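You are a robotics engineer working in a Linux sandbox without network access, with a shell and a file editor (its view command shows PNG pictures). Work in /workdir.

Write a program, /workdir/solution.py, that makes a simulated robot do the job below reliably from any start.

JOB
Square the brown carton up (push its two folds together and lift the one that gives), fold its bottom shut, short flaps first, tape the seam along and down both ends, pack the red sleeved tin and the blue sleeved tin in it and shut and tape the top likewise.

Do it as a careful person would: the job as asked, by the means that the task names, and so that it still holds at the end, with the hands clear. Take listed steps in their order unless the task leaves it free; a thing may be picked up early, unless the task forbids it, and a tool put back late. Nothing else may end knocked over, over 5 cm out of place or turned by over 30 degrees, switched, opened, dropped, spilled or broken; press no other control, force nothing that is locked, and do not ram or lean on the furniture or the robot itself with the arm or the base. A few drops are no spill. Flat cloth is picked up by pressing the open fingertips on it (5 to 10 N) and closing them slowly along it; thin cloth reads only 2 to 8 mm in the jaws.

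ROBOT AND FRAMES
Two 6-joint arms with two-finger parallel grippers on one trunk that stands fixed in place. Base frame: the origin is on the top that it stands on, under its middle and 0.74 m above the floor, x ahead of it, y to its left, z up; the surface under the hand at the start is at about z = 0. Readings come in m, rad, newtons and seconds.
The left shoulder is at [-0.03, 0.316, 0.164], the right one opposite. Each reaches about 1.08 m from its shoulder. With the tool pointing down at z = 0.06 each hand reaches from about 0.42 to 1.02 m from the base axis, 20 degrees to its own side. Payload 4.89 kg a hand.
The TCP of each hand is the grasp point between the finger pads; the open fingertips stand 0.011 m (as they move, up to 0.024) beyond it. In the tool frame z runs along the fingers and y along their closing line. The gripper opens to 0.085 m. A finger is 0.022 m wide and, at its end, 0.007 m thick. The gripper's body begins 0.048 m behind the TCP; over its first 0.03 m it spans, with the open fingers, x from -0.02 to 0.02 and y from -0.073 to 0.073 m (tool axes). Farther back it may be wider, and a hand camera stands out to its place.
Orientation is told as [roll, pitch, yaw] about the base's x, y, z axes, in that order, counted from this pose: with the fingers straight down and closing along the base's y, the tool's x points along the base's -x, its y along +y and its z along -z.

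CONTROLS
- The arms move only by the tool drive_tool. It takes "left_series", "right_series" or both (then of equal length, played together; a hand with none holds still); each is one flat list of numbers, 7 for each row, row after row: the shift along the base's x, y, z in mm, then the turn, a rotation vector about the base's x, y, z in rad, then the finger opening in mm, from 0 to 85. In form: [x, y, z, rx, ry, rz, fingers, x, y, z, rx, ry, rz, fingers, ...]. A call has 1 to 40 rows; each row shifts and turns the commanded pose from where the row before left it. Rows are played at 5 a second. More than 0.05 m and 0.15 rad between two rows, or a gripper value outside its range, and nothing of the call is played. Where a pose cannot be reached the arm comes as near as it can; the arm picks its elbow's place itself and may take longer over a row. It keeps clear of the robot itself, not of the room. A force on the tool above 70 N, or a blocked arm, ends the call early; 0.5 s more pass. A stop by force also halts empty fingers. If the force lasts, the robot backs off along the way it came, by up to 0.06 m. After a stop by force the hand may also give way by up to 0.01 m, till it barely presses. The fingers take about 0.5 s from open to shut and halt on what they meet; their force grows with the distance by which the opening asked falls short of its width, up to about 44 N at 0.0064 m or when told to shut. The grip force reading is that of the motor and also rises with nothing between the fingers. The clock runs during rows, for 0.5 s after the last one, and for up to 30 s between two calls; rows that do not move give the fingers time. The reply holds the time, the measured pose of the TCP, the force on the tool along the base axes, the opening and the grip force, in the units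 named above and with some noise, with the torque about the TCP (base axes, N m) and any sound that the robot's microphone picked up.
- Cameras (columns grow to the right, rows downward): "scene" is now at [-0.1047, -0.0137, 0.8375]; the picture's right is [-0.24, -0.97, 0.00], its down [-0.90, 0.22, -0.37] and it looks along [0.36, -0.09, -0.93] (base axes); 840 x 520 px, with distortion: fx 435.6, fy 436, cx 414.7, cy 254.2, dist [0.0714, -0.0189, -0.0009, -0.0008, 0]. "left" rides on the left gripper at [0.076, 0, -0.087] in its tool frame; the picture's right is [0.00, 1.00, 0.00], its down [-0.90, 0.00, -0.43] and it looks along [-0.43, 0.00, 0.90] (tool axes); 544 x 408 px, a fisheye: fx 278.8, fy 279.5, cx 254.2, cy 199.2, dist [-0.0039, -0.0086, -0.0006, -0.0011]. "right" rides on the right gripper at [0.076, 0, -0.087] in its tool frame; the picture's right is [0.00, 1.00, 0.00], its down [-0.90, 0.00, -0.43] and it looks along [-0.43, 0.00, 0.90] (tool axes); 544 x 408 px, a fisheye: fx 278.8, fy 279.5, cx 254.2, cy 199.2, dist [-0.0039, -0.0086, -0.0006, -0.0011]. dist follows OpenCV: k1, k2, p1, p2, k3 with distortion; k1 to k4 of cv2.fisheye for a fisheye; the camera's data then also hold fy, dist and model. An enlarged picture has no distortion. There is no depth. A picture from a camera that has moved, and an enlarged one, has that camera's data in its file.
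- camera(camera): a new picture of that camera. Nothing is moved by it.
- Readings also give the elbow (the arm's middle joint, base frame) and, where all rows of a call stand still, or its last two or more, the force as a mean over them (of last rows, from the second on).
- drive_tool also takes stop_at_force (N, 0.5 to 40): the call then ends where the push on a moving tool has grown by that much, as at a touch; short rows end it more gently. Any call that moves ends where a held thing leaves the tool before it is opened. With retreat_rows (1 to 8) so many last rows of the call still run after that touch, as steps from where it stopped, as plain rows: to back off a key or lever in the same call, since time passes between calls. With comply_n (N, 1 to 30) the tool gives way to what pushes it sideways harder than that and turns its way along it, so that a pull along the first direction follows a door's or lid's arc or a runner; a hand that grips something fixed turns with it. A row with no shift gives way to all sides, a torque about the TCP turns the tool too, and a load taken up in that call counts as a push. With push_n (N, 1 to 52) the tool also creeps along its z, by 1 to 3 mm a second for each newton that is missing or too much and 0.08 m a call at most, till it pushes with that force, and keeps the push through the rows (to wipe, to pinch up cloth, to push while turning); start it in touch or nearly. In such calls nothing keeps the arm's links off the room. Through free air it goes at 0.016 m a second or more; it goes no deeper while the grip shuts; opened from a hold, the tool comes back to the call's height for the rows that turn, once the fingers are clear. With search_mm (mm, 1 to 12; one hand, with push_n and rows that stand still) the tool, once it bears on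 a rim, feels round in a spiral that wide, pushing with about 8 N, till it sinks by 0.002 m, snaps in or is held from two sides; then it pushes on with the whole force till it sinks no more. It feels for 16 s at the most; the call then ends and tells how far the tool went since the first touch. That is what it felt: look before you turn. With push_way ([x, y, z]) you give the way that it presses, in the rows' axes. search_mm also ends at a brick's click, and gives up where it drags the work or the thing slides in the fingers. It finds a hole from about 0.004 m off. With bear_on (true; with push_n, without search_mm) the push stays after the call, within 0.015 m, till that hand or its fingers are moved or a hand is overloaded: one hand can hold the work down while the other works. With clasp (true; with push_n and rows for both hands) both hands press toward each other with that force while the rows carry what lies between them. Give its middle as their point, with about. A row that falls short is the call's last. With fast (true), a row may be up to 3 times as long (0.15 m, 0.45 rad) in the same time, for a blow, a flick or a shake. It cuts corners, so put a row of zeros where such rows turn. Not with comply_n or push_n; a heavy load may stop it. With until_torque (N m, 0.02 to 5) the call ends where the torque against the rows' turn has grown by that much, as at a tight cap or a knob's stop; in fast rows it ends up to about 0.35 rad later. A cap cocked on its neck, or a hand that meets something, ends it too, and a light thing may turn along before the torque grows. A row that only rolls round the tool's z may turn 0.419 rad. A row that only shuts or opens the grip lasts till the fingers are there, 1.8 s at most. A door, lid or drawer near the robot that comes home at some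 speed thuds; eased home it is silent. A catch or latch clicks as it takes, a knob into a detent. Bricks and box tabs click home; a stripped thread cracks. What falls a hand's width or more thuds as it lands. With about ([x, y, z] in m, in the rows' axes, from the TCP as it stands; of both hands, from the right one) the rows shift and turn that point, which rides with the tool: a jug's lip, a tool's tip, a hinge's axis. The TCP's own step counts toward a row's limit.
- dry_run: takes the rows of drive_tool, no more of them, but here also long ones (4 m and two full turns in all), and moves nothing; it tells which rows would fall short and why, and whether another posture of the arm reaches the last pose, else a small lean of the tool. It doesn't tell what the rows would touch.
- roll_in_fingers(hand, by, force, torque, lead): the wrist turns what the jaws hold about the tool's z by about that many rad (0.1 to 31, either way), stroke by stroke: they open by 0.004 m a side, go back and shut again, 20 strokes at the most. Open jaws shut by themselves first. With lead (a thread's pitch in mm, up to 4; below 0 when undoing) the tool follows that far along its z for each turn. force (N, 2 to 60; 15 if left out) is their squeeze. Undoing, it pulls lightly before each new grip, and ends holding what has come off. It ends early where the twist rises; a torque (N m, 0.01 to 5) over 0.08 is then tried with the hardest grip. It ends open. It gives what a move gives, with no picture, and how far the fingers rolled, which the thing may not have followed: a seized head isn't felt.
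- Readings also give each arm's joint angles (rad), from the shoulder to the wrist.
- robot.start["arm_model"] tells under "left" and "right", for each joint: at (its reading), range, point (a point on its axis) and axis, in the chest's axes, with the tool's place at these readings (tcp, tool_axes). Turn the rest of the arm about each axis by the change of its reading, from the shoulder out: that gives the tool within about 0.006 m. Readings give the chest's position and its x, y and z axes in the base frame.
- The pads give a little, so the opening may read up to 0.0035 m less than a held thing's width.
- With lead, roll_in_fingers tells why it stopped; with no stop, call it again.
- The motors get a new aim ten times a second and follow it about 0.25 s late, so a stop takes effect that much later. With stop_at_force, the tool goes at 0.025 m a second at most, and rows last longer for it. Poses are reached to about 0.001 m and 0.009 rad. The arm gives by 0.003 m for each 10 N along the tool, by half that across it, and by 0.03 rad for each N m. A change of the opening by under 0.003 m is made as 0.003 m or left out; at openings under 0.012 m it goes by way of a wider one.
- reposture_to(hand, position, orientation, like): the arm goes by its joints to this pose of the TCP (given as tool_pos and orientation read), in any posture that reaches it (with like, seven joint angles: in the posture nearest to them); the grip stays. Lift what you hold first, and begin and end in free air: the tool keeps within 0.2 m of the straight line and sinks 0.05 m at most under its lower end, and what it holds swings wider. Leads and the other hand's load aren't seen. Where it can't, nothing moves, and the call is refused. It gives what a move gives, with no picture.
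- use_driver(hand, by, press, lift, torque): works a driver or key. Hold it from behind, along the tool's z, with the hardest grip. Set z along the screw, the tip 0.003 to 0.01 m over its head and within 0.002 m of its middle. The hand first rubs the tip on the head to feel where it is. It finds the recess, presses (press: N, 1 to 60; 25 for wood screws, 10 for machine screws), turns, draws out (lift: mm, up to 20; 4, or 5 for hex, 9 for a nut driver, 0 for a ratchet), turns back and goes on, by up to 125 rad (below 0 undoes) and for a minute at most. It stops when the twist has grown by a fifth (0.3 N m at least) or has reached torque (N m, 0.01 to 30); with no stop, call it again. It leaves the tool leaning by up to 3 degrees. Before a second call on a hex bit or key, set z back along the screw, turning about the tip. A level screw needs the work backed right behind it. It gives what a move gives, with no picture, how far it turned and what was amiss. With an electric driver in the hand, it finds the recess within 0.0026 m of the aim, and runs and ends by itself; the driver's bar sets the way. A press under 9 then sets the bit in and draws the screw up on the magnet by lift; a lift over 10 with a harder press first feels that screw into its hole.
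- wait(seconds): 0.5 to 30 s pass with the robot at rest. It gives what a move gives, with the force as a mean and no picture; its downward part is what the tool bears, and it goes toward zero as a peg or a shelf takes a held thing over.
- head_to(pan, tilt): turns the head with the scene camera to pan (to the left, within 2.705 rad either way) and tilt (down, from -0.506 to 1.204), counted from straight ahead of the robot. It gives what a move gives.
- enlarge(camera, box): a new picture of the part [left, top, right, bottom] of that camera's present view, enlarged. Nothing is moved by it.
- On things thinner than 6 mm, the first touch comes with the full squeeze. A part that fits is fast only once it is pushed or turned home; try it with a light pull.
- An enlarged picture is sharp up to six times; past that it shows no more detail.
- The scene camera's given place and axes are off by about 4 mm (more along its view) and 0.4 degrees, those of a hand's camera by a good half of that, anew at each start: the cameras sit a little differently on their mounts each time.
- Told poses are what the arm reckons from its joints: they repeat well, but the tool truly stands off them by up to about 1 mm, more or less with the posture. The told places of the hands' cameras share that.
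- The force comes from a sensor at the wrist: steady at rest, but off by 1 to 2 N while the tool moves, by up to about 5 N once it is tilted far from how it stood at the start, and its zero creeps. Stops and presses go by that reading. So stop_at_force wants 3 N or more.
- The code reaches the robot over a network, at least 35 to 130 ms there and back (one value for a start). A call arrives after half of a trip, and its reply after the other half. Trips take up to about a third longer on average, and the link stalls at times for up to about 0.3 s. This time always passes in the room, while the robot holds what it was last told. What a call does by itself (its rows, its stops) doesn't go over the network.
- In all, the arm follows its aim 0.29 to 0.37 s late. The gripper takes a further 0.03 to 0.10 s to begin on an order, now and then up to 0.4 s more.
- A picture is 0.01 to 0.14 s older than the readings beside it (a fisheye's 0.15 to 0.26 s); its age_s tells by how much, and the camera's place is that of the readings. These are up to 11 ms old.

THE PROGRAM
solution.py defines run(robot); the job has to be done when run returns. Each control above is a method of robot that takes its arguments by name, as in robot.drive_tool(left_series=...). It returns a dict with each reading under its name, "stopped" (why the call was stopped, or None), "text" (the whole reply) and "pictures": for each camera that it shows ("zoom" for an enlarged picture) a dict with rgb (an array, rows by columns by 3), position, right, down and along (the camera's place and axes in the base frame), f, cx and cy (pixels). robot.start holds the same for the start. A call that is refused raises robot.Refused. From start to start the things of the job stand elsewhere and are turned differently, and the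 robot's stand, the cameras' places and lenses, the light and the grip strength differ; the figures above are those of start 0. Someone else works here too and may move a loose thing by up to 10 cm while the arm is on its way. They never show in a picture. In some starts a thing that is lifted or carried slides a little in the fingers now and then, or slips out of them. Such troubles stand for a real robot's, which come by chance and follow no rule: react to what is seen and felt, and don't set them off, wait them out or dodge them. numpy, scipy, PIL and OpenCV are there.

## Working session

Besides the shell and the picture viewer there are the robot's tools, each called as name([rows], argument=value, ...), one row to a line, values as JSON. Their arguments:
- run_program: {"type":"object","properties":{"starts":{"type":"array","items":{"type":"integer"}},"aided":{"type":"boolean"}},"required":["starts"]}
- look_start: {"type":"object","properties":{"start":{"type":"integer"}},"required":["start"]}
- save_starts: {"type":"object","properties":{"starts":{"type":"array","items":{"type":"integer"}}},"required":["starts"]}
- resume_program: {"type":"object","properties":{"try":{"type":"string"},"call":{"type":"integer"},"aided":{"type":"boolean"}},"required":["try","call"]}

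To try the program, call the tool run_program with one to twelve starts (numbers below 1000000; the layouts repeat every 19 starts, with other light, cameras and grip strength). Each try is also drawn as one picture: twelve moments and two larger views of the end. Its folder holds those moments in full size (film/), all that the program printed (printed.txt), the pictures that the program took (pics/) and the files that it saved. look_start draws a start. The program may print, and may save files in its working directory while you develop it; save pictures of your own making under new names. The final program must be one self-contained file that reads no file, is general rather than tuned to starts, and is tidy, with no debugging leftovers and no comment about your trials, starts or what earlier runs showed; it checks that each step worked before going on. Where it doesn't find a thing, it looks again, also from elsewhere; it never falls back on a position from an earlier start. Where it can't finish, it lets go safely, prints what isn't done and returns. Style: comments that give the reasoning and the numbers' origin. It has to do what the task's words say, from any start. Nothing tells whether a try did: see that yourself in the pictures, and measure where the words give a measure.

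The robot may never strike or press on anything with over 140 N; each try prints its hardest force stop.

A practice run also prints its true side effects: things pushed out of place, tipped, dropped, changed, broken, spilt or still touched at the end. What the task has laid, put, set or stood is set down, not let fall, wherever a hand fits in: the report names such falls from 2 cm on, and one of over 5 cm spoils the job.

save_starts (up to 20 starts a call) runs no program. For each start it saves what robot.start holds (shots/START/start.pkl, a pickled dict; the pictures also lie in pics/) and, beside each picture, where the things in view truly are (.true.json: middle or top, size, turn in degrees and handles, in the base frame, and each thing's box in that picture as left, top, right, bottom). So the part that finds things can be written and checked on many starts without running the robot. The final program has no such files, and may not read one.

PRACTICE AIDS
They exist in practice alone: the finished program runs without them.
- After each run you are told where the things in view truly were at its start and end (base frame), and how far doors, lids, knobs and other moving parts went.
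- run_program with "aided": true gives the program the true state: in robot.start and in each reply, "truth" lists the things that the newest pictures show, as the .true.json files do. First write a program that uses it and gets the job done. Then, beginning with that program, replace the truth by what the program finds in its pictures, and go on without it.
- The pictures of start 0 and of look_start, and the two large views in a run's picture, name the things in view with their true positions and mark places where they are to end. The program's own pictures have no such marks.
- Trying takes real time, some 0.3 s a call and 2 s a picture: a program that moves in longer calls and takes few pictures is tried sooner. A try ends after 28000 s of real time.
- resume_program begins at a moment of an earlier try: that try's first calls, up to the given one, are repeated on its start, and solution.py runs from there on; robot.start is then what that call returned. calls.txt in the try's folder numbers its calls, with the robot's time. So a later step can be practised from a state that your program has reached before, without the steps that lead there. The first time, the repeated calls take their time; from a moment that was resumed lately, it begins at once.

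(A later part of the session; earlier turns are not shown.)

```bash
cd /workdir
grep "sites" runs/08[89]_start{287,249,268}/log.txt 2>/dev/null| cut -c1-170; W=210 dev/l.sh 089_start287 7 7 | grep -v "open:\|  again\|  find " | head -34 | cut -c1-210
```

```text
runs/089_start287/log.txt:  !!TROUBLE ('no room to tape the box',) choose_sites:2178 folding_site:1620 best:1540
runs/089_start287/log.txt:  sites W (370 -480 65.0) T (410 -420 5.0) -1 S (369 -480 -100.0) (335 -619 -105.0)
runs/088_start249/log.txt:  !!TROUBLE ('no room to tape the box',) choose_sites:2164 folding_site:1607 best:1527
runs/088_start249/log.txt:  sites W (370 -480 65.0) T (386 -420 5.0) 1 S (361 -488 -100.0) (328 -627 -105.0)
runs/088_start268/log.txt:  !!TROUBLE ('no room to tape the box',) choose_sites:2164 folding_site:1607 best:1527
runs/088_start268/log.txt:  sites W (370 -480 65.0) T (386 -420 5.0) 1 S (361 -488 -100.0) (328 -627 -105.0)
STEP 7 turn the box over real 1109
  rooms [16, 16]
  find_box (338 -420 -130.3) up-1 [0, 0, 0, 0] a90 err(-45 73 3.7) 0.38
241 roll:2299/clasp:2306 t=767 |l p[310,-415,165] F[0.2,0.6,0.3] M[0.04,0.01,-0.02] w59.8 |r p[472,-569,170] F[1.1,1.1,-2.0] M[-0.11,0.21,0.04] w0.0
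242 roll:2299/clasp:2311 t=770 |l p[323,-427,164] F[-3.9,4.5,0.8] M[0.11,-0.01,-0.02] w59.8 |r p[458,-556,170] F[5.0,-2.8,-1.7] M[-0.19,0.11,0.06] w0.0
243 roll:2299/clasp:2326 t=773 |l p[410,-327,176] F[-1.6,6.0,-0.4] M[0.09,-0.07,-0.11] w60.5 |r p[427,-513,181] F[2.0,-5.4,-3.5] M[-0.06,0.22,0.08] w0.0
244 roll:2299/clasp:2326 t=775 |l p[408,-309,164] F[-0.5,-0.1,0.3] M[0.12,-0.15,-0.01] w59.8 |r p[429,-531,169] F[0.9,1.5,-2.8] M[-0.09,0.28,0.13] w0.0
245 roll:2299/clasp:2326 t=776 |l p[406,-289,185] F[-0.7,-0.1,-0.4] M[0.1,-0.12,-0.01] w59.8 |r p[431,-552,190] F[0.7,1.2,-2.3] M[-0.05,0.22,0.09] w0.0
  find_box (413 -423 -174.7) up-1 [0, 0, 0, 0] a90 err(1 -3 0.3) 0.78
  BOX (413 -423 -174.5) up-1 [0, 0, 0, 0] a90 err(1 -3 0.5) 
  rooms [20, 24]
  find_box (420 -423 -174.1) up-1 [0, 0, 0, 0] a90 err(8 -3 0.9) 0.49
253 roll:2299/clasp:2306 t=802 |l p[396,-306,130] F[2.6,-0.5,1.0] M[0.21,0.3,-0.22] w59.8 |r p[424,-542,139] F[0.4,-1.0,-0.8] M[0.22,0.05,0.1] w0.0
254 roll:2299/clasp:2311 t=805 |l p[399,-325,130] F[2.7,3.1,0.8] M[0.1,0.24,-0.25] w59.8 |r p[423,-523,139] F[0.4,-3.8,-1.1] M[0.23,0.02,0.08] w0.0
255 roll:2299/clasp:2326 t=808 |l p[407,-320,179] F[-0.4,3.0,-0.1] M[0.21,-0.08,-0.02] w60.5 |r p[419,-520,188] F[1.8,-4.2,-2.2] M[0.27,0.2,0.17] w0.0
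256 roll:2299/clasp:2326 t=813 |l p[405,-301,108] F[0.0,-0.2,0.4] M[0.23,-0.09,-0.04] w59.8 |r p[420,-539,118] F[0.9,-1.1,-1.3] M[0.26,0.1,0.11] w0.0
257 roll:2299/clasp:2326 t=814 |l p[403,-280,128] F[0.2,-0.2,0.0] M[0.17,-0.04,-0.05] w59.8 |r p[422,-559,137] F[0.7,-1.2,-1.7] M[0.3,0.07,0.11] w0.0
  find_box (414 -422 95.5) up0 [0, 0, 0, 0] a90 err(1 -3 0.5) 0.80
  BOX (412 -420 95.6) up0 [0, 0, 0, 0] a90 err(-1 -2 0.6) rt=0
  rooms [0, 0]
  find_box (419 -424 92.4) up0 [0, 0, 0, 0] a90 err(6 -5 -2.6) 0.45
265 roll:2299/clasp:2306 t=841 |l p[394,-287,128] F[2.7,-0.7,0.2] M[0.13,0.17,-0.19] w59.8 |r p[425,-553,133] F[1.3,-0.9,-1.3] M[0.22,0.18,0.14] w0.0 STOP stopped in row 3 (left hand): the arm was blocked (fore
  !!TROUBLE ('a move was stopped (stopped in row 3 (left hand): the arm was blocked (forearm on something outside); the commanded pose is now the measured one)',) stand_upright:2335 roll:2299 clasp:2306 play:64
  find_box (414 -421 91.8) up0 [0, 0, 0, 0] a90 err(1 -2 -3.2) 0.44
269 let_go:2051/withdraw:597 t=847 |l p[394,-287,128] F[2.5,-0.8,0.0] M[0.12,0.14,-0.15] w76.2 |r p[425,-554,133] F[1.0,-0.5,-1.1] M[0.17,0.12,0.14] w16.0
  find_box (414 -422 95.6) up0 [0, 0, 0, 0] a90 err(2 -4 0.6) 0.80
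  BOX (412 -420 95.6) up0 [0, 0, 0, 0] a90 err(-1 -2 0.6) rt=0
  rooms [1, 1]
  find_box (418 -426 91.4) up0 [0, 0, 0, 0] a90 err(5 -7 -3.6) 0.44
277 roll:2299/clasp:2306 t=874 |l p[394,-287,128] F[2.4,-0.4,0.8] M[0.18,0.21,-0.23] w59.8 |r p[425,-555,134] F[0.8,-0.7,-1.2] M[0.22,0.09,0.12] w0.0 STOP stopped in row 2 (left hand): the arm was blocked; the 
  !!TROUBLE ('a move was stopped (stopped in row 2 (left hand): the arm was blocked; the commanded pose is now the measured one)',) stand_upright:2335 roll:2299 clasp:2306 play:646 drive:563
  find_box (414 -421 92.3) up0 [0, 0, 0, 0] a90 err(2 -2 -2.7) 0.44
281 let_go:2051/withdraw:597 t=879 |l p[394,-287,128] F[2.5,-0.4,0.8] M[0.19,0.22,-0.23] w76.2 |r p[425,-555,134] F[0.5,-0.7,-1.2] M[0.22,0.05,0.1] w16.0
  find_box (414 -422 95.5) up0 [0, 0, 0, 0] a90 err(1 -3 0.5) 0.80
```

View /workdir/runs/089_start287/film.png

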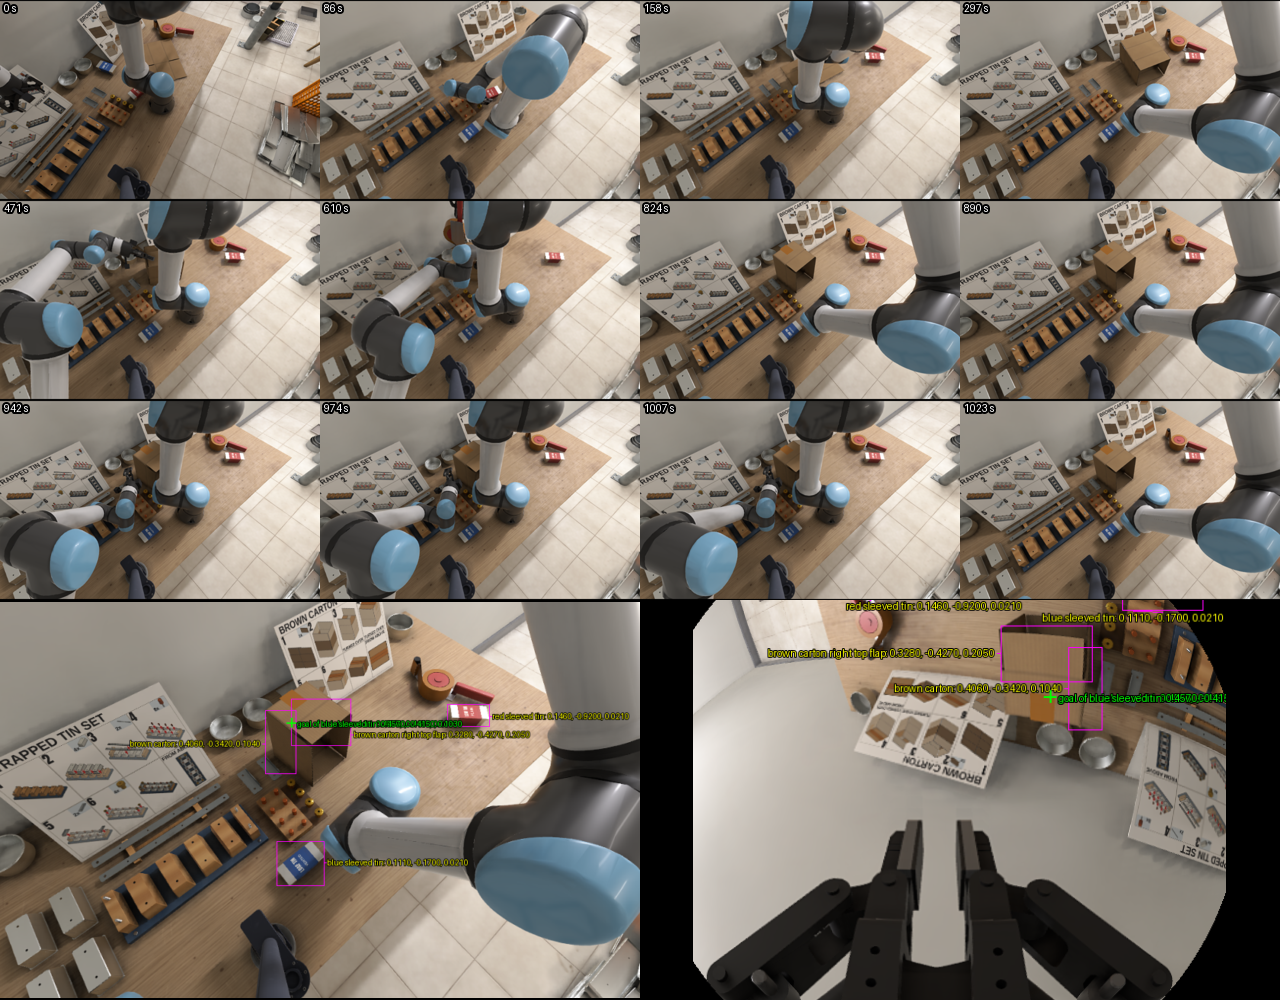

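```bash
cd /workdir; cat > /tmp/q10.py <<'EOF'
import sys; sys.path.insert(0,'/workdir/dev')
from see import *
j=job_at('089_start287',7,265); cell=j.cell; L,R=j.left,j.right
print(L.joints,why(cell,L,L.tool,0.06))
_,a,b=L.shape(L.joints,0.06)
for n,p,q,r in zip(NAMES,a,b,S.RADII): print(n,p,q,r)
for k,v in cell.blocks.items():
    if k=='bench':
        for f,h in v: print(k,f[:3,3],h)
EOF
OMP_NUM_THREADS=1 python /tmp/q10.py; sed -n '/    def turning_site/,/    def squaring_site/p' src/e_job.py | head -60; sed -n '/    def rolling(/,/^    def [a-z_]*(/p' src/e_job.py | head -50; sed -n '/    def best(/,/^    def [a-z_]*(/p' src/e_job.py
```

```text
[ 1.059  0.827  1.726  3.726  1.902 -1.07 ] {'own': 77, 'arms': ('block', 'shoulder', 48, 28)}
base [0.06  0.42  0.064] [0.06  0.42  0.184] 0.06
shoulder [0.027 0.401 0.164] [-0.078  0.343  0.164] 0.06
upper [-0.06   0.352  0.164] [0.084 0.096 0.435] 0.05
elbow [0.19  0.134 0.452] [0.085 0.075 0.452] 0.055
fore [0.21  0.139 0.443] [ 0.313 -0.045  0.127] 0.038
w1 [ 0.331 -0.036  0.126] [ 0.209 -0.105  0.126] 0.04
w2 [ 0.201 -0.105  0.117] [ 0.224 -0.145  0.227] 0.04
w3 [ 0.208 -0.13   0.225] [ 0.3   -0.208  0.178] 0.04
links [ 0.383 -0.255  0.191] [ 0.334 -0.26   0.104] 0.024
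fingers [ 0.411 -0.287  0.157] [ 0.379 -0.29   0.1  ] 0.012
camera [ 0.339 -0.18   0.154] [ 0.365 -0.161  0.138] 0.02
block [ 0.301 -0.257  0.18 ] [ 0.301 -0.257  0.18 ] 0.026
bench [0.776 0.    0.   ] [0.1 2.  2. ]
bench [0.582 0.05  0.128] [0.01  0.21  0.148]
bench [ 0.572 -0.731  0.128] [0.01  0.21  0.148]
bench [0.582 0.049 0.128] [0.01  0.21  0.148]
bench [ 0.573 -0.73   0.128] [0.01  0.21  0.148]
    def turning_site(self, site):
        """Where the box is to be turned over and which way round, and the moves from the folding site and back."""
        places = self.grid(sweep(0.21, 0.33, 0.03), sweep(-0.2, 0.04, 0.04), (25, 5))
        places = sorted(places[self.floor_room(places, footprint(-0.14, 0.14, OUTER[1])) > 0.015], key=lambda place: apart(place, site)[0])

        def moves_of(candidate):
            place, sense = candidate
            first = self.rolling(upside_down(place, (-1,)), Y, sense, place)
            second = self.rolling(Box(first[0].way, (-1,)), Y, sense, place)
            return [*first, *second, *self.rolling(upside_down(self.for_taping(site), (-1,)), Y, 0, place),
                    self.steering(Box(second[0].way, (-1,)), site)]

        return self.best(list(product([site, *places], (1, -1))), moves_of, "to turn the box over", 150)

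    def squaring_sites(self):
    def rolling(self, box, axis, sense, goal):
        """Both hands' moves that roll the clasped box a quarter turn about its own x or y axis.

        One hand's two fingertips turn it, the other's shut tips are the pivot. `sense` is 1, -1, or 0
        for no roll; meanwhile that axis goes over the table to line up with that of the pose `goal`.
        """
        # A box that is only shifted can be taken higher up, by steeper hands.
        middle, cones = (box.frame[:3, 3], (56, 48, 64)) if sense else (box.frame[:3, 3] + Z * 0.025, (64, 72, 78))
        half, about = OUTER @ axis, box.frame[:3, :3] @ axis
        leftward = about * np.sign(about[1])
        # The box is lifted, turned and set down. It may lag behind the hand, so it never sinks while it turns.
        shares = np.array([0, *sweep(0, 1, 1 / 12), 1])
        unrolled = shifted(box.frame, shares[:, None] * shift_to(box, axis, goal))
        frames = np.array([frame @ pose(0 * Z, turn(axis, 90 * sense * share)) for frame, share in zip(unrolled, shares)])
        frames[:, 2, 3] -= [box.lowest(frame) for frame in frames]
        frames[1:-1, 2, 3] = np.maximum.accumulate(frames[1:-1, 2, 3]) + 0.012
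        unrolled[:, 2, 3] = frames[:, 2, 3]

        def clasping(outward, cone, swing, opening):
            rotation = axes(-outward * cos(cone) - turn(leftward, swing) @ Z * sin(cone), outward)
            tool = touching(middle + outward * (half - 0.002), rotation, opening, -outward)   # 2 mm each make 5 N
            steps = (frames if opening else unrolled) @ inverse(box.frame)
            near, far = ([raised(step @ pose(outward * gap) @ tool, lift) for step in steps[[0, -1]]] for gap, lift in ((0.02, 0), (0.04, 0.02)))
            return Move([far[0], near[0], *steps @ tool, near[1], far[1]], frames[-1])

        pairs = []
        for turner in self.cell.arms:
            choices = []
            for arm, outward in ((self.left, leftward), (self.right, -leftward)):
                if arm is turner:   # it swings through a quarter turn, so it starts 45 degrees back
                    opening, swings = 0.06, np.array([0, 15, -15, 30, -30]) - 45 * sense * np.sign(about[1])
                else:
                    opening, swings = SHUT, (0, 25, -25, 50, -50)
                choices += [[clasping(outward, cone, swing, opening) for cone in cones for swing in swings], opening]
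            with self.supposing(box=carried(box.solid(), frames[np.pad(range(len(frames)), 2, "edge")] @ inverse(box.frame))), suppress(Trouble):
                pairs.append(self.cell.choose_pair(*choices, "box"))
        if not pairs:
            raise Trouble("the arms have no room to roll the box")
        pair = pairs[self.cell.merit(np.array([least_room(*pair) for pair in pairs])).argmax()]
        self.moving(pair[0], frames, box.points(), "box")
        return pair

    def shifting(self, box, site):
    def best(candidates, moves_of, what, count=25):
        """The first candidate whose moves have room enough, else the roomiest of the first so many; and its moves."""
        found = []
        for candidate in candidates[:count]:
            with suppress(Trouble):
                found.append((candidate, moves_of(candidate)))
                if least_room(*found[-1][1]) > ENOUGH:
                    break
        if not found:
            raise Trouble(f"no room {what}")
        return max(found, key=lambda result: least_room(*result[1]))

    # ---- places

    def carrying(self, arms, name, place, grips, spots):
```

```bash
cd /workdir; sed -n '/    def roll(/,/    # ---- flaps/p' src/e_job.py; sed -n '/    def rate(/,/    def drive(/p' src/b_arm.py | head -75; grep -n "^PLENTY\|^CLUTTER_HEIGHT" src/*.py
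```

```text
    def roll(self, axis, sense, start, end):
        """Roll the box a quarter turn, on its way to `end`; if there is more room for that, shift it to `start` first."""
        is_away = (np.abs(shift_to(self.box, axis, start)) > [0.012, 0.012, 5]).any()
        ways = [(sense, end), (0, start)][:1 + is_away]
        self.clasp(self.plan.best(ways, lambda way: self.plan.rolling(self.box, axis, *way), "to clasp the box")[1])

    def clasp(self, pair):
        """Take the box between both hands and carry it through their moves."""
        cell, box = self.cell, self.box
        cell.begin(*pair)
        self.check_in_place()
        cell.play(pair, 1, 2, 0.02, settle=True)
        turner = max(pair, key=lambda move: move.opening)
        arm, pivot = turner.arm, cell.other(turner.arm)
        outward = unit((turner.poses[1] - turner.poses[2])[:3, 3])
        unloaded, untwisted, apart_force = arm.force, arm.torque, arm.force - pivot.force
        cell.play(pair, 2, 3, 0.003, settle=True)
        if (arm.force - pivot.force - apart_force) @ outward / 2 < 1.5:
            raise Trouble("the hands missed the box")
        # On one fingertip alone the box would lag far behind the turn, so the hand tilts until both bear.
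        tips, axis, tilts = fingertip(arm.aim[:3, :3], turner.opening, -outward), np.cross(arm.aim[:3, 1], outward), []
        while len(tilts) < 8 and len(set(tilts)) < 2:
            push = arm.force - unloaded
            tipping = (arm.torque - untwisted - np.cross(arm.aim[:3, :3] @ tips, push)) @ axis
            if abs(tipping) < 0.04 + 0.012 * abs(push @ outward):   # 0.04 N m is the sensor's noise
                break
            tilts.append(0.7 * np.sign(tipping))
            cell.drive({arm: [placed(tips, apply(arm.aim, tips), turn(axis, tilts[-1]) @ arm.aim[:3, :3])]}, settle=True)
        turner.poses = list(turner.poses @ inverse(turner.poses[2]) @ arm.aim)
        self.set_box(box.but(frame=pair[0].way), box)
        for first, last, step in ((3, -3, 0.015), (-3, -1, 0.005), (-1, None, 0.02)):
            cell.play(pair, first, last, step)

    def stand_bottom_up(self):
        self.roll(X, -1, self.rolling_site.frame, half_way(self.rolling_site, self.folding_site))

    def lay_on_end(self):
        self.roll(Y, self.sense * np.sign(self.box.frame[:3, 0] @ self.turning_site[:3, 0]), self.turning_site, self.turning_site)

    def stand_upright(self):
        self.roll(Y, np.sign(self.box.frame[2, 0]), self.turning_site, self.turning_site)

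    # ---- flaps
    def rate(self, arm, moves, opening, load=NO_LOAD, work=None, beside=None):
        """Note each move's least room and the arm's balls along it, and return the rooms.

        `beside` are the other arm's balls meanwhile; without them it counts as folded back.
        """
        if not 0 < len(moves) <= AT_ONCE:
            return in_parts(lambda part: self.rate(arm, part, opening, load, work, beside), moves, AT_ONCE)
        joints, reached = arm.solve(np.array([move.poses for move in moves]))
        balls, room = self.arm_room(arm, joints, opening, load, work)
        smooth = np.abs(np.diff(joints, axis=1)).max((1, 2), initial=0) < 2.5   # no joint has to go round
        room = np.where(reached.all(1) & smooth, room.min(1), -1)
        beside = self.other(arm).body(self.other(arm).folded_back, OPEN, NO_LOAD)[0] if beside is None else beside
        if len(beside) and (room > 0).any():
            room[room > 0] = np.minimum(room[room > 0], room_between(balls[room > 0], beside))
        for move, move.balls, move.room in zip(moves, balls, room):
            move.arm, move.opening = arm, opening
        return room

    @staticmethod
    def merit(room):
        """Room counts up to PLENTY; earlier moves in a list are liked a little better."""
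        return np.where(room > 0, np.minimum(room, PLENTY) - np.linspace(0, 0.006, len(room)), -np.inf)

    def choose(self, arm, moves, opening, load=NO_LOAD, work=None, beside=None):
        """The roomiest of the moves."""
        room = self.rate(arm, moves, opening, load, work, beside)
        if not (room > 0).any():
            raise Trouble(f"the {arm.side} arm has no room to work on the {work}")
        return moves[self.merit(room).argmax()]

    def choose_arm(self, arms, moves, opening, work):
        """The roomiest of the moves, made by whichever of these arms has more room for it."""
        arm = max(arms, key=lambda arm: self.merit(self.rate(arm, moves, opening, work=work)).max(initial=-1))
        return self.choose(arm, moves, opening, work=work)

    def choose_pair(self, left_moves, left_opening, right_moves, right_opening, work):
        """The roomiest pair of moves for both hands at once."""
        left_merit = self.merit(self.rate(self.left, left_moves, left_opening, work=work, beside=NO_LOAD))
        right_room = self.rate(self.right, right_moves, right_opening, work=work, beside=NO_LOAD)
        rights = [move for move in right_moves if move.room > 0]
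        best, pair = -np.inf, None
        for k in np.argsort(-left_merit)[:12] if rights else ():
            room = np.minimum(right_room[right_room > 0], left_moves[k].room)
            room = np.minimum(room, room_between(np.array([move.balls for move in rights]), left_moves[k].balls))
            merit = self.merit(room) - 0.006 * k / len(left_moves)
            if merit.max() > best:
                best, pair, least = merit.max(), (left_moves[k], rights[merit.argmax()]), room[merit.argmax()]
        if pair is None:
            raise Trouble(f"the arms have no room to work on the {work} together")
        pair[0].room = pair[1].room = least
        return pair

    def drive(self, paths, step=0.045, swing=0.14, guard=None, settle=False):
src/b_arm.py:159:CLUTTER_HEIGHT = 0.035   # of trays and the like on the bench; moves keep more room over them where they can
```

```bash
cd /workdir; ls; wc -l src/*; cat /tmp/q10.py; grep -n "CLUTTER" src/*
```

```text
__pycache__
dev
pics
runs
shots
solution.py
src
start0
v
   256 src/a_geo.py
   400 src/b_arm.py
   142 src/c_things.py
   563 src/d_see.py
  1204 src/e_job.py
  2565 total
import sys; sys.path.insert(0,'/workdir/dev')
from see import *
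j=job_at('089_start287',7,265); cell=j.cell; L,R=j.left,j.right
print(L.joints,why(cell,L,L.tool,0.06))
_,a,b=L.shape(L.joints,0.06)
for n,p,q,r in zip(NAMES,a,b,S.RADII): print(n,p,q,r)
for k,v in cell.blocks.items():
    if k=='bench':
        for f,h in v: print(k,f[:3,3],h)
src/b_arm.py:159:CLUTTER_HEIGHT = 0.035   # of trays and the like on the bench; moves keep more room over them where they can
src/b_arm.py:204:        room = np.hypot(map_value(self.clutter, centres), np.maximum(centres[..., 2] - CLUTTER_HEIGHT, 0))
src/e_job.py:289:        leaning_over = footprint(FIXED_FOLD - CLUTTER_HEIGHT, INNER[0], FLAT_HALF_WIDTH)   # what it covers when it is folded past square
```

```bash
cd /workdir; cat src/a_geo.py src/c_things.py
```

```text
"""Erect a flat carton, tape its bottom, pack two tins in it, and tape its top.

Lengths are in metres, design angles in degrees, joint angles in radians. A pose is a 4 x 4 matrix
in the base frame. The file goes from geometry over the arms and the cameras to the job's steps.
"""
import re
from collections import Counter
from contextlib import contextmanager, suppress
from copy import copy
from functools import partial
from itertools import chain, product

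import cv2
import numpy as np
from scipy.ndimage import distance_transform_edt, uniform_filter1d
from scipy.optimize import least_squares
from scipy.sparse.csgraph import dijkstra
from scipy.spatial import KDTree
from scipy.spatial.distance import cdist
from scipy.spatial.transform import Rotation

X, Y, Z = np.eye(3)


class Trouble(Exception):
    """A step did not do what it should have done."""


# --------------------------------------------------------------------------------------- geometry

def sin(angle):
    return np.sin(np.radians(angle))


def cos(angle):
    return np.cos(np.radians(angle))


def dot(a, b):
    return np.einsum("...i,...i", a, b)


def norm(v):
    return np.sqrt(dot(v, v))


def unit(v):
    return v / np.asarray(norm(v))[..., None]


def turn(axis, angle):
    return Rotation.from_rotvec(axis * np.radians(angle)).as_matrix()


def axes(z, x):
    """The rotation whose z axis is z and whose x axis is as near to x as it can be."""
    z = unit(z)
    x = unit(x - z * (x @ z))
    return np.column_stack([x, np.cross(z, x), z])


def pose(point, rotation=np.eye(3)):
    result = np.eye(4)
    result[:3, :3], result[:3, 3] = rotation, point
    return result


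def on_table(x, y, yaw):
    return pose([x, y, 0], turn(Z, yaw))


def heading(direction):
    return np.degrees(np.arctan2(direction[1], direction[0]))


def table_place(frame):
    """x, y and yaw of a pose."""
    return np.array([frame[0, 3], frame[1, 3], heading(frame[:3, 0])])


def placed(local, point, rotation):
    """The pose with this rotation that has its own point `local` at `point`."""
    return pose(point - rotation @ local, rotation)


def raised(frame, height):
    return pose(Z * height) @ frame


def shifted(frame, steps):
    """A pose moved over the table by each step: x, y, and a turn about its own middle."""
    frames = np.repeat(frame[None], len(steps), 0)
    frames[:, :3, :3] = Rotation.from_rotvec(np.radians(steps[:, 2:]) * Z).as_matrix() @ frame[:3, :3]
    frames[:, :2, 3] += steps[:, :2]
    return frames


def drawn_back(tool, distance):
    return tool @ pose(-Z * distance)


def inverse(frame):
    return np.linalg.inv(frame)


def apply(frames, points):
    """Points (n x 3, or one) given in one pose or in a stack of poses, in the base frame."""
    points = np.asarray(points, float)
    origin = frames[..., None, :3, 3] if points.ndim > 1 else frames[..., :3, 3]
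    return points @ np.swapaxes(frames[..., :3, :3], -1, -2) + origin


def laid_out(frames, balls):
    """Balls (n x 4: centre, radius) given in each of these poses, in the base frame."""
    centres = apply(np.reshape(frames, (-1, 4, 4)), balls[:, :3])
    return np.concatenate([centres, balls[:, 3:] + 0 * centres[..., :1]], -1)


def twist(a, b):
    return Rotation.from_matrix(b[:3, :3] @ a[:3, :3].T).as_rotvec()


def apart(a, b):
    """Distance and angle (rad) between two poses."""
    return norm(b[:3, 3] - a[:3, 3]), norm(twist(a, b))


def is_near(a, b, distance, angle):
    return (apart(a, b) < np.array([distance, np.radians(angle)])).all()


def blend(a, b, share):
    return pose(a[:3, 3] + (b[:3, 3] - a[:3, 3]) * share,
                Rotation.from_rotvec(twist(a, b) * share).as_matrix() @ a[:3, :3])


def wrapped(angle, period=360):
    return (angle + period / 2) % period - period / 2


def sweep(first, last, step):
    """Both ends and even steps of at most `step` between them."""
    return np.linspace(first, last, int(np.ceil(abs(last - first) / step)) + 1)


def in_parts(function, items, size):
    """A number for each item of a long list, worked out part by part to spare memory."""
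    return np.concatenate([[], *[function(items[first:first + size]) for first in range(0, len(items), size)]])


def segment_distance(a, b, c, d):
    """Least distance between the segments a-b and c-d."""
    u, v, w = b - a, d - c, a - c
    uu, uv, vv, uw, vw = dot(u, u) + 1e-12, dot(u, v), dot(v, v) + 1e-12, dot(u, w), dot(v, w)
    s = np.clip((uv * vw - vv * uw) / (uu * vv - uv * uv + 1e-14), 0, 1)
    t = np.clip((uv * s + vw) / vv, 0, 1)
    s = np.clip((uv * t - uw) / uu, 0, 1)
    return norm(w + s[..., None] * u - t[..., None] * v)


def block_distance(points, frame, half):
    """Distance of points from a block given by its middle's pose (or a stack of poses) and half sizes; below 0 inside."""
    x, y, z = (np.abs(points @ axis[..., None] - dot(frame[..., None, None, :3, 3], axis[..., None, None, :]))[..., 0] - size
               for axis, size in zip(np.moveaxis(frame[..., :3, :3], -1, 0), half))
    return np.sqrt(sum(np.maximum(beyond, 0) ** 2 for beyond in (x, y, z))) + np.minimum(np.maximum(np.maximum(x, y), z), 0)


def carried(blocks, steps):
    """Blocks that go along with a move, by a step for each of its poses."""
    return [(np.array(steps) @ frame, half) for frame, half in blocks]


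def ball_distance(balls, others, far=0.05):
    """For each set of balls (n x k x 4: centre, radius), its least distance from the other balls, up to `far`."""
    flat, others = balls.reshape(-1, 4), others.reshape(-1, 4)
    towards = unit((others.mean(0) - flat.mean(0))[:3])   # what lies far apart along this need not be compared
    fronts, backs = flat @ [*towards, 1], others @ [*towards, -1]
    near, others = np.flatnonzero(fronts > backs.min() - far), others[backs < fronts.max() + far]
    gaps = np.full(len(flat), far)
    for part in np.array_split(near, len(near) // 200 + 1):
        gaps[part] = (cdist(flat[part, :3], others[:, :3]) - others[:, 3]).min(1, initial=1) - flat[part, 3]
    return np.minimum(gaps, far).reshape(len(balls), -1).min(1)


def find_path(clearance, start, goal, spread, margin):
    """Corners of a path between two points of a configuration space, by two random trees.

    clearance maps points to the room that each part has there; `spread` is the scale of each
    coordinate. The path keeps `margin`, though less the longer the search takes, and less for a
    part near an end of the path where that part has less.
    """
    ends = clearance(np.array([start, goal]))

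    def length(step):
        return norm(step / spread)

    def free_share(a, b, least=margin):
        points = np.linspace(a, b, int(length(b - a) / 0.05) + 2)
        ramp = np.minimum(*(room + 2 * least * length(points - end)[:, None] for room, end in zip(ends, (start, goal))))
        return np.cumprod((clearance(points) > np.minimum(least, ramp - 0.002)).all(1)).mean()

    def nearest(tree, point):
        return tree[length(np.array([branch[-1] for branch in tree]) - point).argmin()]

    def pruned(path):
        if len(path) < 3:
            return path
        far = next(k for k in range(len(path) - 1, 0, -1) if k == 1 or free_share(path[0], path[k]) == 1)
        return path[:1] + pruned(path[far:])

    def tightened(path):
        """The path with its corners cut wherever that leaves twice the margin."""
        for _ in range(60):
            (first, last), shares = np.divmod(np.sort(chance.uniform(0, len(path) - 1, 2)), 1)
            a, b = (path[int(k)] + (path[int(k) + 1] - path[int(k)]) * share for k, share in zip((first, last), shares))
            if first < last and free_share(a, b, 2 * margin) == 1:
                path = path[:int(first) + 1] + [a, b] + path[int(last) + 1:]
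        return pruned(path)

    if free_share(start, goal) == 1:
        return [start, goal]
    chance = np.random.default_rng(0)
    trees = [[start]], [[goal]]
    for count, least in enumerate(np.geomspace(margin, margin / 8, 5000)):
        grown, other = trees[count % 2], trees[1 - count % 2]
        point = start + (goal - start) * chance.random() + chance.normal(0, spread * chance.random())
        branch = nearest(grown, point)
        step = (point - branch[-1]) * min(1, 0.7 / length(point - branch[-1]))
        step *= 0.7 * free_share(branch[-1], branch[-1] + step, least)   # stopping well short of what is in the way
        if length(step) > 0.05:
            grown.append(branch + [branch[-1] + step])
            rest = nearest(other, grown[-1][-1])
            if free_share(grown[-1][-1], rest[-1], least) == 1:
                return tightened(pruned((grown[-1] + rest[::-1])[::-1 if count % 2 else 1]))
    raise Trouble("no free way")


def roomiest_way(room_at, start, goal):
    """Poses from one place on the table to another, through a grid of 12 mm and 6 degrees; that finds narrow gaps too."""
    ends = np.array([table_place(start), table_place(goal)])
    grid = product(*[np.arange(low - 0.16, high + 0.17, 0.012) for low, high in np.sort(ends[:, :2], 0).T], range(0, 360, 6))
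    places = np.vstack([ends, list(grid)])
    room = in_parts(lambda part: room_at(shifted(np.eye(4), part)), places, 1000)
    room[:2] = 1   # it may start and end in touch
    places, room = places[room > 0], room[room > 0]
    tree = KDTree(np.column_stack([places[:, :2], 0.115 * cos(places[:, 2]), 0.115 * sin(places[:, 2])]))   # a turn's step is as long as a shift's
    steps = tree.sparse_distance_matrix(tree, 0.022, output_type="coo_matrix")
    steps.data *= 1 + (0.03 / (room[steps.col] + 0.002)) ** 3
    towards, way = dijkstra(steps, indices=1, return_predecessors=True)[1], [0]
    if towards[0] < 0:
        raise Trouble("no free way")
    while way[-1] != 1:
        way.append(towards[way[-1]])
    return [*shifted(np.eye(4), uniform_filter1d(np.unwrap(places[way], axis=0, period=360), 3, 0, mode="nearest")), goal]


# ----------------------------------------------------------------------------------------- things

# The carton: 0.2 x 0.15 x 0.1 m inside, of 4 mm card, its flaps hinged at the card's inner face.
CARD, FLAP = 0.004, 0.075
INNER = np.array([0.1, 0.075, 0.05])   # half sizes
OUTER = INNER + CARD
# Lying flat, its frame is at the middle of the wide wall that lies on the table, x towards the fold
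# that gives and y towards its top. The other fold stays on the table.
FIXED_FOLD, GIVING_FOLD, FLAT_HALF_WIDTH = -0.1, 0.25, INNER[2] + FLAP
FLAT_MIDDLE = (FIXED_FOLD + GIVING_FOLD) / 2
UPPER_WALL = np.array([INNER[0] - 0.005, FLAT_HALF_WIDTH + 0.01, 2 * CARD])   # half sizes, short of the hands; a mere touch bends its flaps

# A tin's frame is on the table under its middle, x along it.
TIN = np.array([0.0585, 0.0285, 0.021])   # half sizes
TINS = "red tin", "blue tin"

# The tape gun lies on its side. Its frame is on the table under the middle of its outline, x to the
# nose, y to the roll's side.
ROLLER, ROLLER_RADIUS = np.array([0.141, -0.05, 0.029]), 0.0125
HANDLE_LINE, HANDLE_WIDTH = -0.018, 0.022
GUN_BALLS = np.array(
    [[0.141, -0.05, z, 0.0135] for z in (0.012, 0.029, 0.046)] + [[0.115, -0.035, z, 0.02] for z in (0.018, 0.04)]
    + [[0.085, -0.025, 0.029, 0.034], [-0.015, -0.025, 0.025, 0.033]]
    + [[0.033 + 0.028 * cos(a), 0.0095 + 0.028 * sin(a), 0.029, 0.033] for a in range(0, 360, 60)]
    + [[x, HANDLE_LINE, 0.029, 0.018] for x in np.arange(-0.14, -0.03, 0.025)])
TIN_BALLS = np.array([[x, y, TIN[2], 0.024] for x in (-0.04, 0, 0.04) for y in (-0.01, 0.01)])
BALLS = {"gun": GUN_BALLS, **{name: TIN_BALLS for name in TINS}}
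WIDTHS = {"gun": (0.015, 0.029), **{name: (0.035, 0.064) for name in TINS}}   # in the jaws; a fallen tin may lie on its side

# Blocks of the loose things: middle and half sizes.
BLOCKS = {"gun": [([0.033, 0.0095, 0.029], [0.05, 0.05, 0.029]), ([0.11, -0.035, 0.029], [0.045, 0.028, 0.029]),
                  ([-0.085, HANDLE_LINE, 0.027], [0.068, 0.012, 0.02])],
          "carton": [([FLAT_MIDDLE, 0, 0.006], [0.175, FLAT_HALF_WIDTH, 0.006])],
          **{name: [(TIN[2] * Z, TIN)] for name in TINS}}


def blocks_of(name, place):
    return [(place @ pose(middle), np.array(half)) for middle, half in BLOCKS[name]]


def load_of(name, grip):
    """A held thing as balls in the tool frame; `grip` is the tool's pose in the thing's frame."""
    return laid_out(inverse(grip), BALLS[name])[0]


def drooping(load):
    """The gun's balls in the tool frame, at all angles to which it may pivot between the pads when it is carried flat."""
    nose = np.sign(load[0, 0])
    return laid_out([pose(0 * Z, turn(Y, -nose * angle)) for angle in (0, 22, 45, 68)], load).reshape(-1, 4)


def footprint(x_from, x_to, half_width, step=0.025):
    """A rectangle on the table as a grid of points (balls without size)."""
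    return np.array([[x, y, 0.005, 0] for x in sweep(x_from, x_to, step) for y in sweep(-half_width, half_width, step)])


CARTON_POINTS = footprint(FIXED_FOLD, GIVING_FOLD, FLAT_HALF_WIDTH)


FLAP_SIDES = X, -X, Y, -Y   # the short flaps, then the long ones


class Box:
    """The opened carton. Its frame is at the middle of its walls, x along the seams, z to its top."""

    def __init__(self, frame, shut=(), folded=(0, 0, 0, 0), angle=90):
        self.shut = shut       # the ends that are taped: -1 the bottom, 1 the top
        self.folded = folded   # how far each upper flap is folded in
        self.angle = angle     # between its walls
        self.low, self.high = (end * (OUTER + Z * (0 if end in shut else FLAP - CARD)) for end in (-1, 1))
        self.frame = raised(frame, -self.lowest(frame))
        self.upper_end = round(frame[2, 2])   # 0 while it lies on a wall
        self.flat_ends = shut + (self.upper_end,) * (min(folded[2:]) > 80)   # only tape keeps long flaps that far down

    def but(self, **changes):
        return Box(**{"frame": self.frame, "shut": self.shut, "folded": self.folded, "angle": self.angle, **changes})

    def lowest(self, frame):
        return apply(frame, list(product(*zip(self.low, self.high))))[:, 2].min()

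    def points(self):
        """A grid through the box with its flaps, as balls without size in its own frame."""
        return np.array([[*point, 0] for point in product(*[sweep(low, high, 0.04) for low, high in zip(self.low, self.high)])])

    def ground(self):
        """The frame on the table under it with x along the seam, pointing away from the robot or to its left."""
        x, y, yaw = table_place(self.frame)
        return on_table(x, y, 45 + wrapped(yaw - 45, 180))

    def top(self):
        """Height of the upper long flaps' outside once they are shut."""
        return self.frame[2, 3] + OUTER[2]

    def long_flap(self, side):
        """For the upper long flap on one side of the ground frame: its crease's pose, y outward, and its angle."""
        crease = self.ground() @ on_table(0, 0, 90 - 90 * side) @ pose([0, INNER[1], self.top() - CARD])
        return crease, self.folded[2 if crease[:3, 1] @ self.frame[:3, 1] > 0 else 3]

    def solid(self):
        return [(self.frame @ pose((self.low + self.high) / 2), (self.high - self.low) / 2)]

    def walls(self):
        """Blocks for the box standing open at the top, with all its upper flaps up."""
        height = (self.top() - CARD + FLAP) / 2
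        return [(self.ground() @ pose(side * axis * (OUTER - CARD / 2) + Z * height),
                 OUTER * (X + Y - axis) + axis * CARD / 2 + Z * height) for axis in (X, Y) for side in (1, -1)]

    def body(self, *extras):
        """Blocks for the standing box up to its shut upper flaps, and more given in its ground frame."""
        parts = [(Z * self.top() / 2, OUTER * (X + Y) + Z * self.top() / 2), *extras]
        return [(self.ground() @ pose(middle), np.array(half)) for middle, half in parts]

    def roofed(self):
        """Blocks for the standing box with its upper long flaps sprung back half way."""
        slope = pose(0 * Z, turn(X, 52)) @ pose([0, CARD / 2, FLAP / 2])
        return self.body() + [(self.long_flap(side)[0] @ slope, np.array([INNER[0], CARD, FLAP / 2])) for side in (1, -1)]

    def blocks(self):
        return self.roofed() if min(self.folded[2:]) > 40 else self.solid()

    def plates(self):
        """The walls, flaps and taped ends, each as a corner and the two sides from there; and the edges that show."""
        half = INNER + CARD / 2
        slant = 2 * half[1] * (X * cos(self.angle) - Y * sin(self.angle))
        wall = -slant / 2 if self.upper_end else half * Y   # while it lies, its frame goes with the wall at +y
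        behind, ahead = wall - half * X, wall + half * X
        feet = (ahead + slant, ahead), (behind, behind + slant), (ahead, behind), (behind + slant, ahead + slant)
        plates = [(a - half * Z, b - a, 2 * half * Z) for a, b in feet]
        edges = [(a - half * Z, a + half * Z) for a, _ in feet]
        for end in (1, -1):
            if end in self.flat_ends:
                plates.append((behind + end * half * Z, ahead - behind, slant))
                edges += [(a + end * half * Z, b + end * half * Z) for a, b in feet]
                continue
            for (a, b), side, angle in zip(feet, FLAP_SIDES, self.folded if end == self.upper_end else (0, 0, 0, 0)):
                hinge = end * Z * (INNER[2] - CARD * abs(side[0]))   # the short flaps' creases lie lower
                a, b, flap = a + hinge, b + hinge, FLAP * (end * Z * cos(angle) - side * sin(angle))
                plates.append((a, b - a, flap))
                edges += [(a + flap, b + flap), (a, a + flap), (b, b + flap)] + [(a, b)] * int(angle > 25)
        return np.array(plates), edges
```

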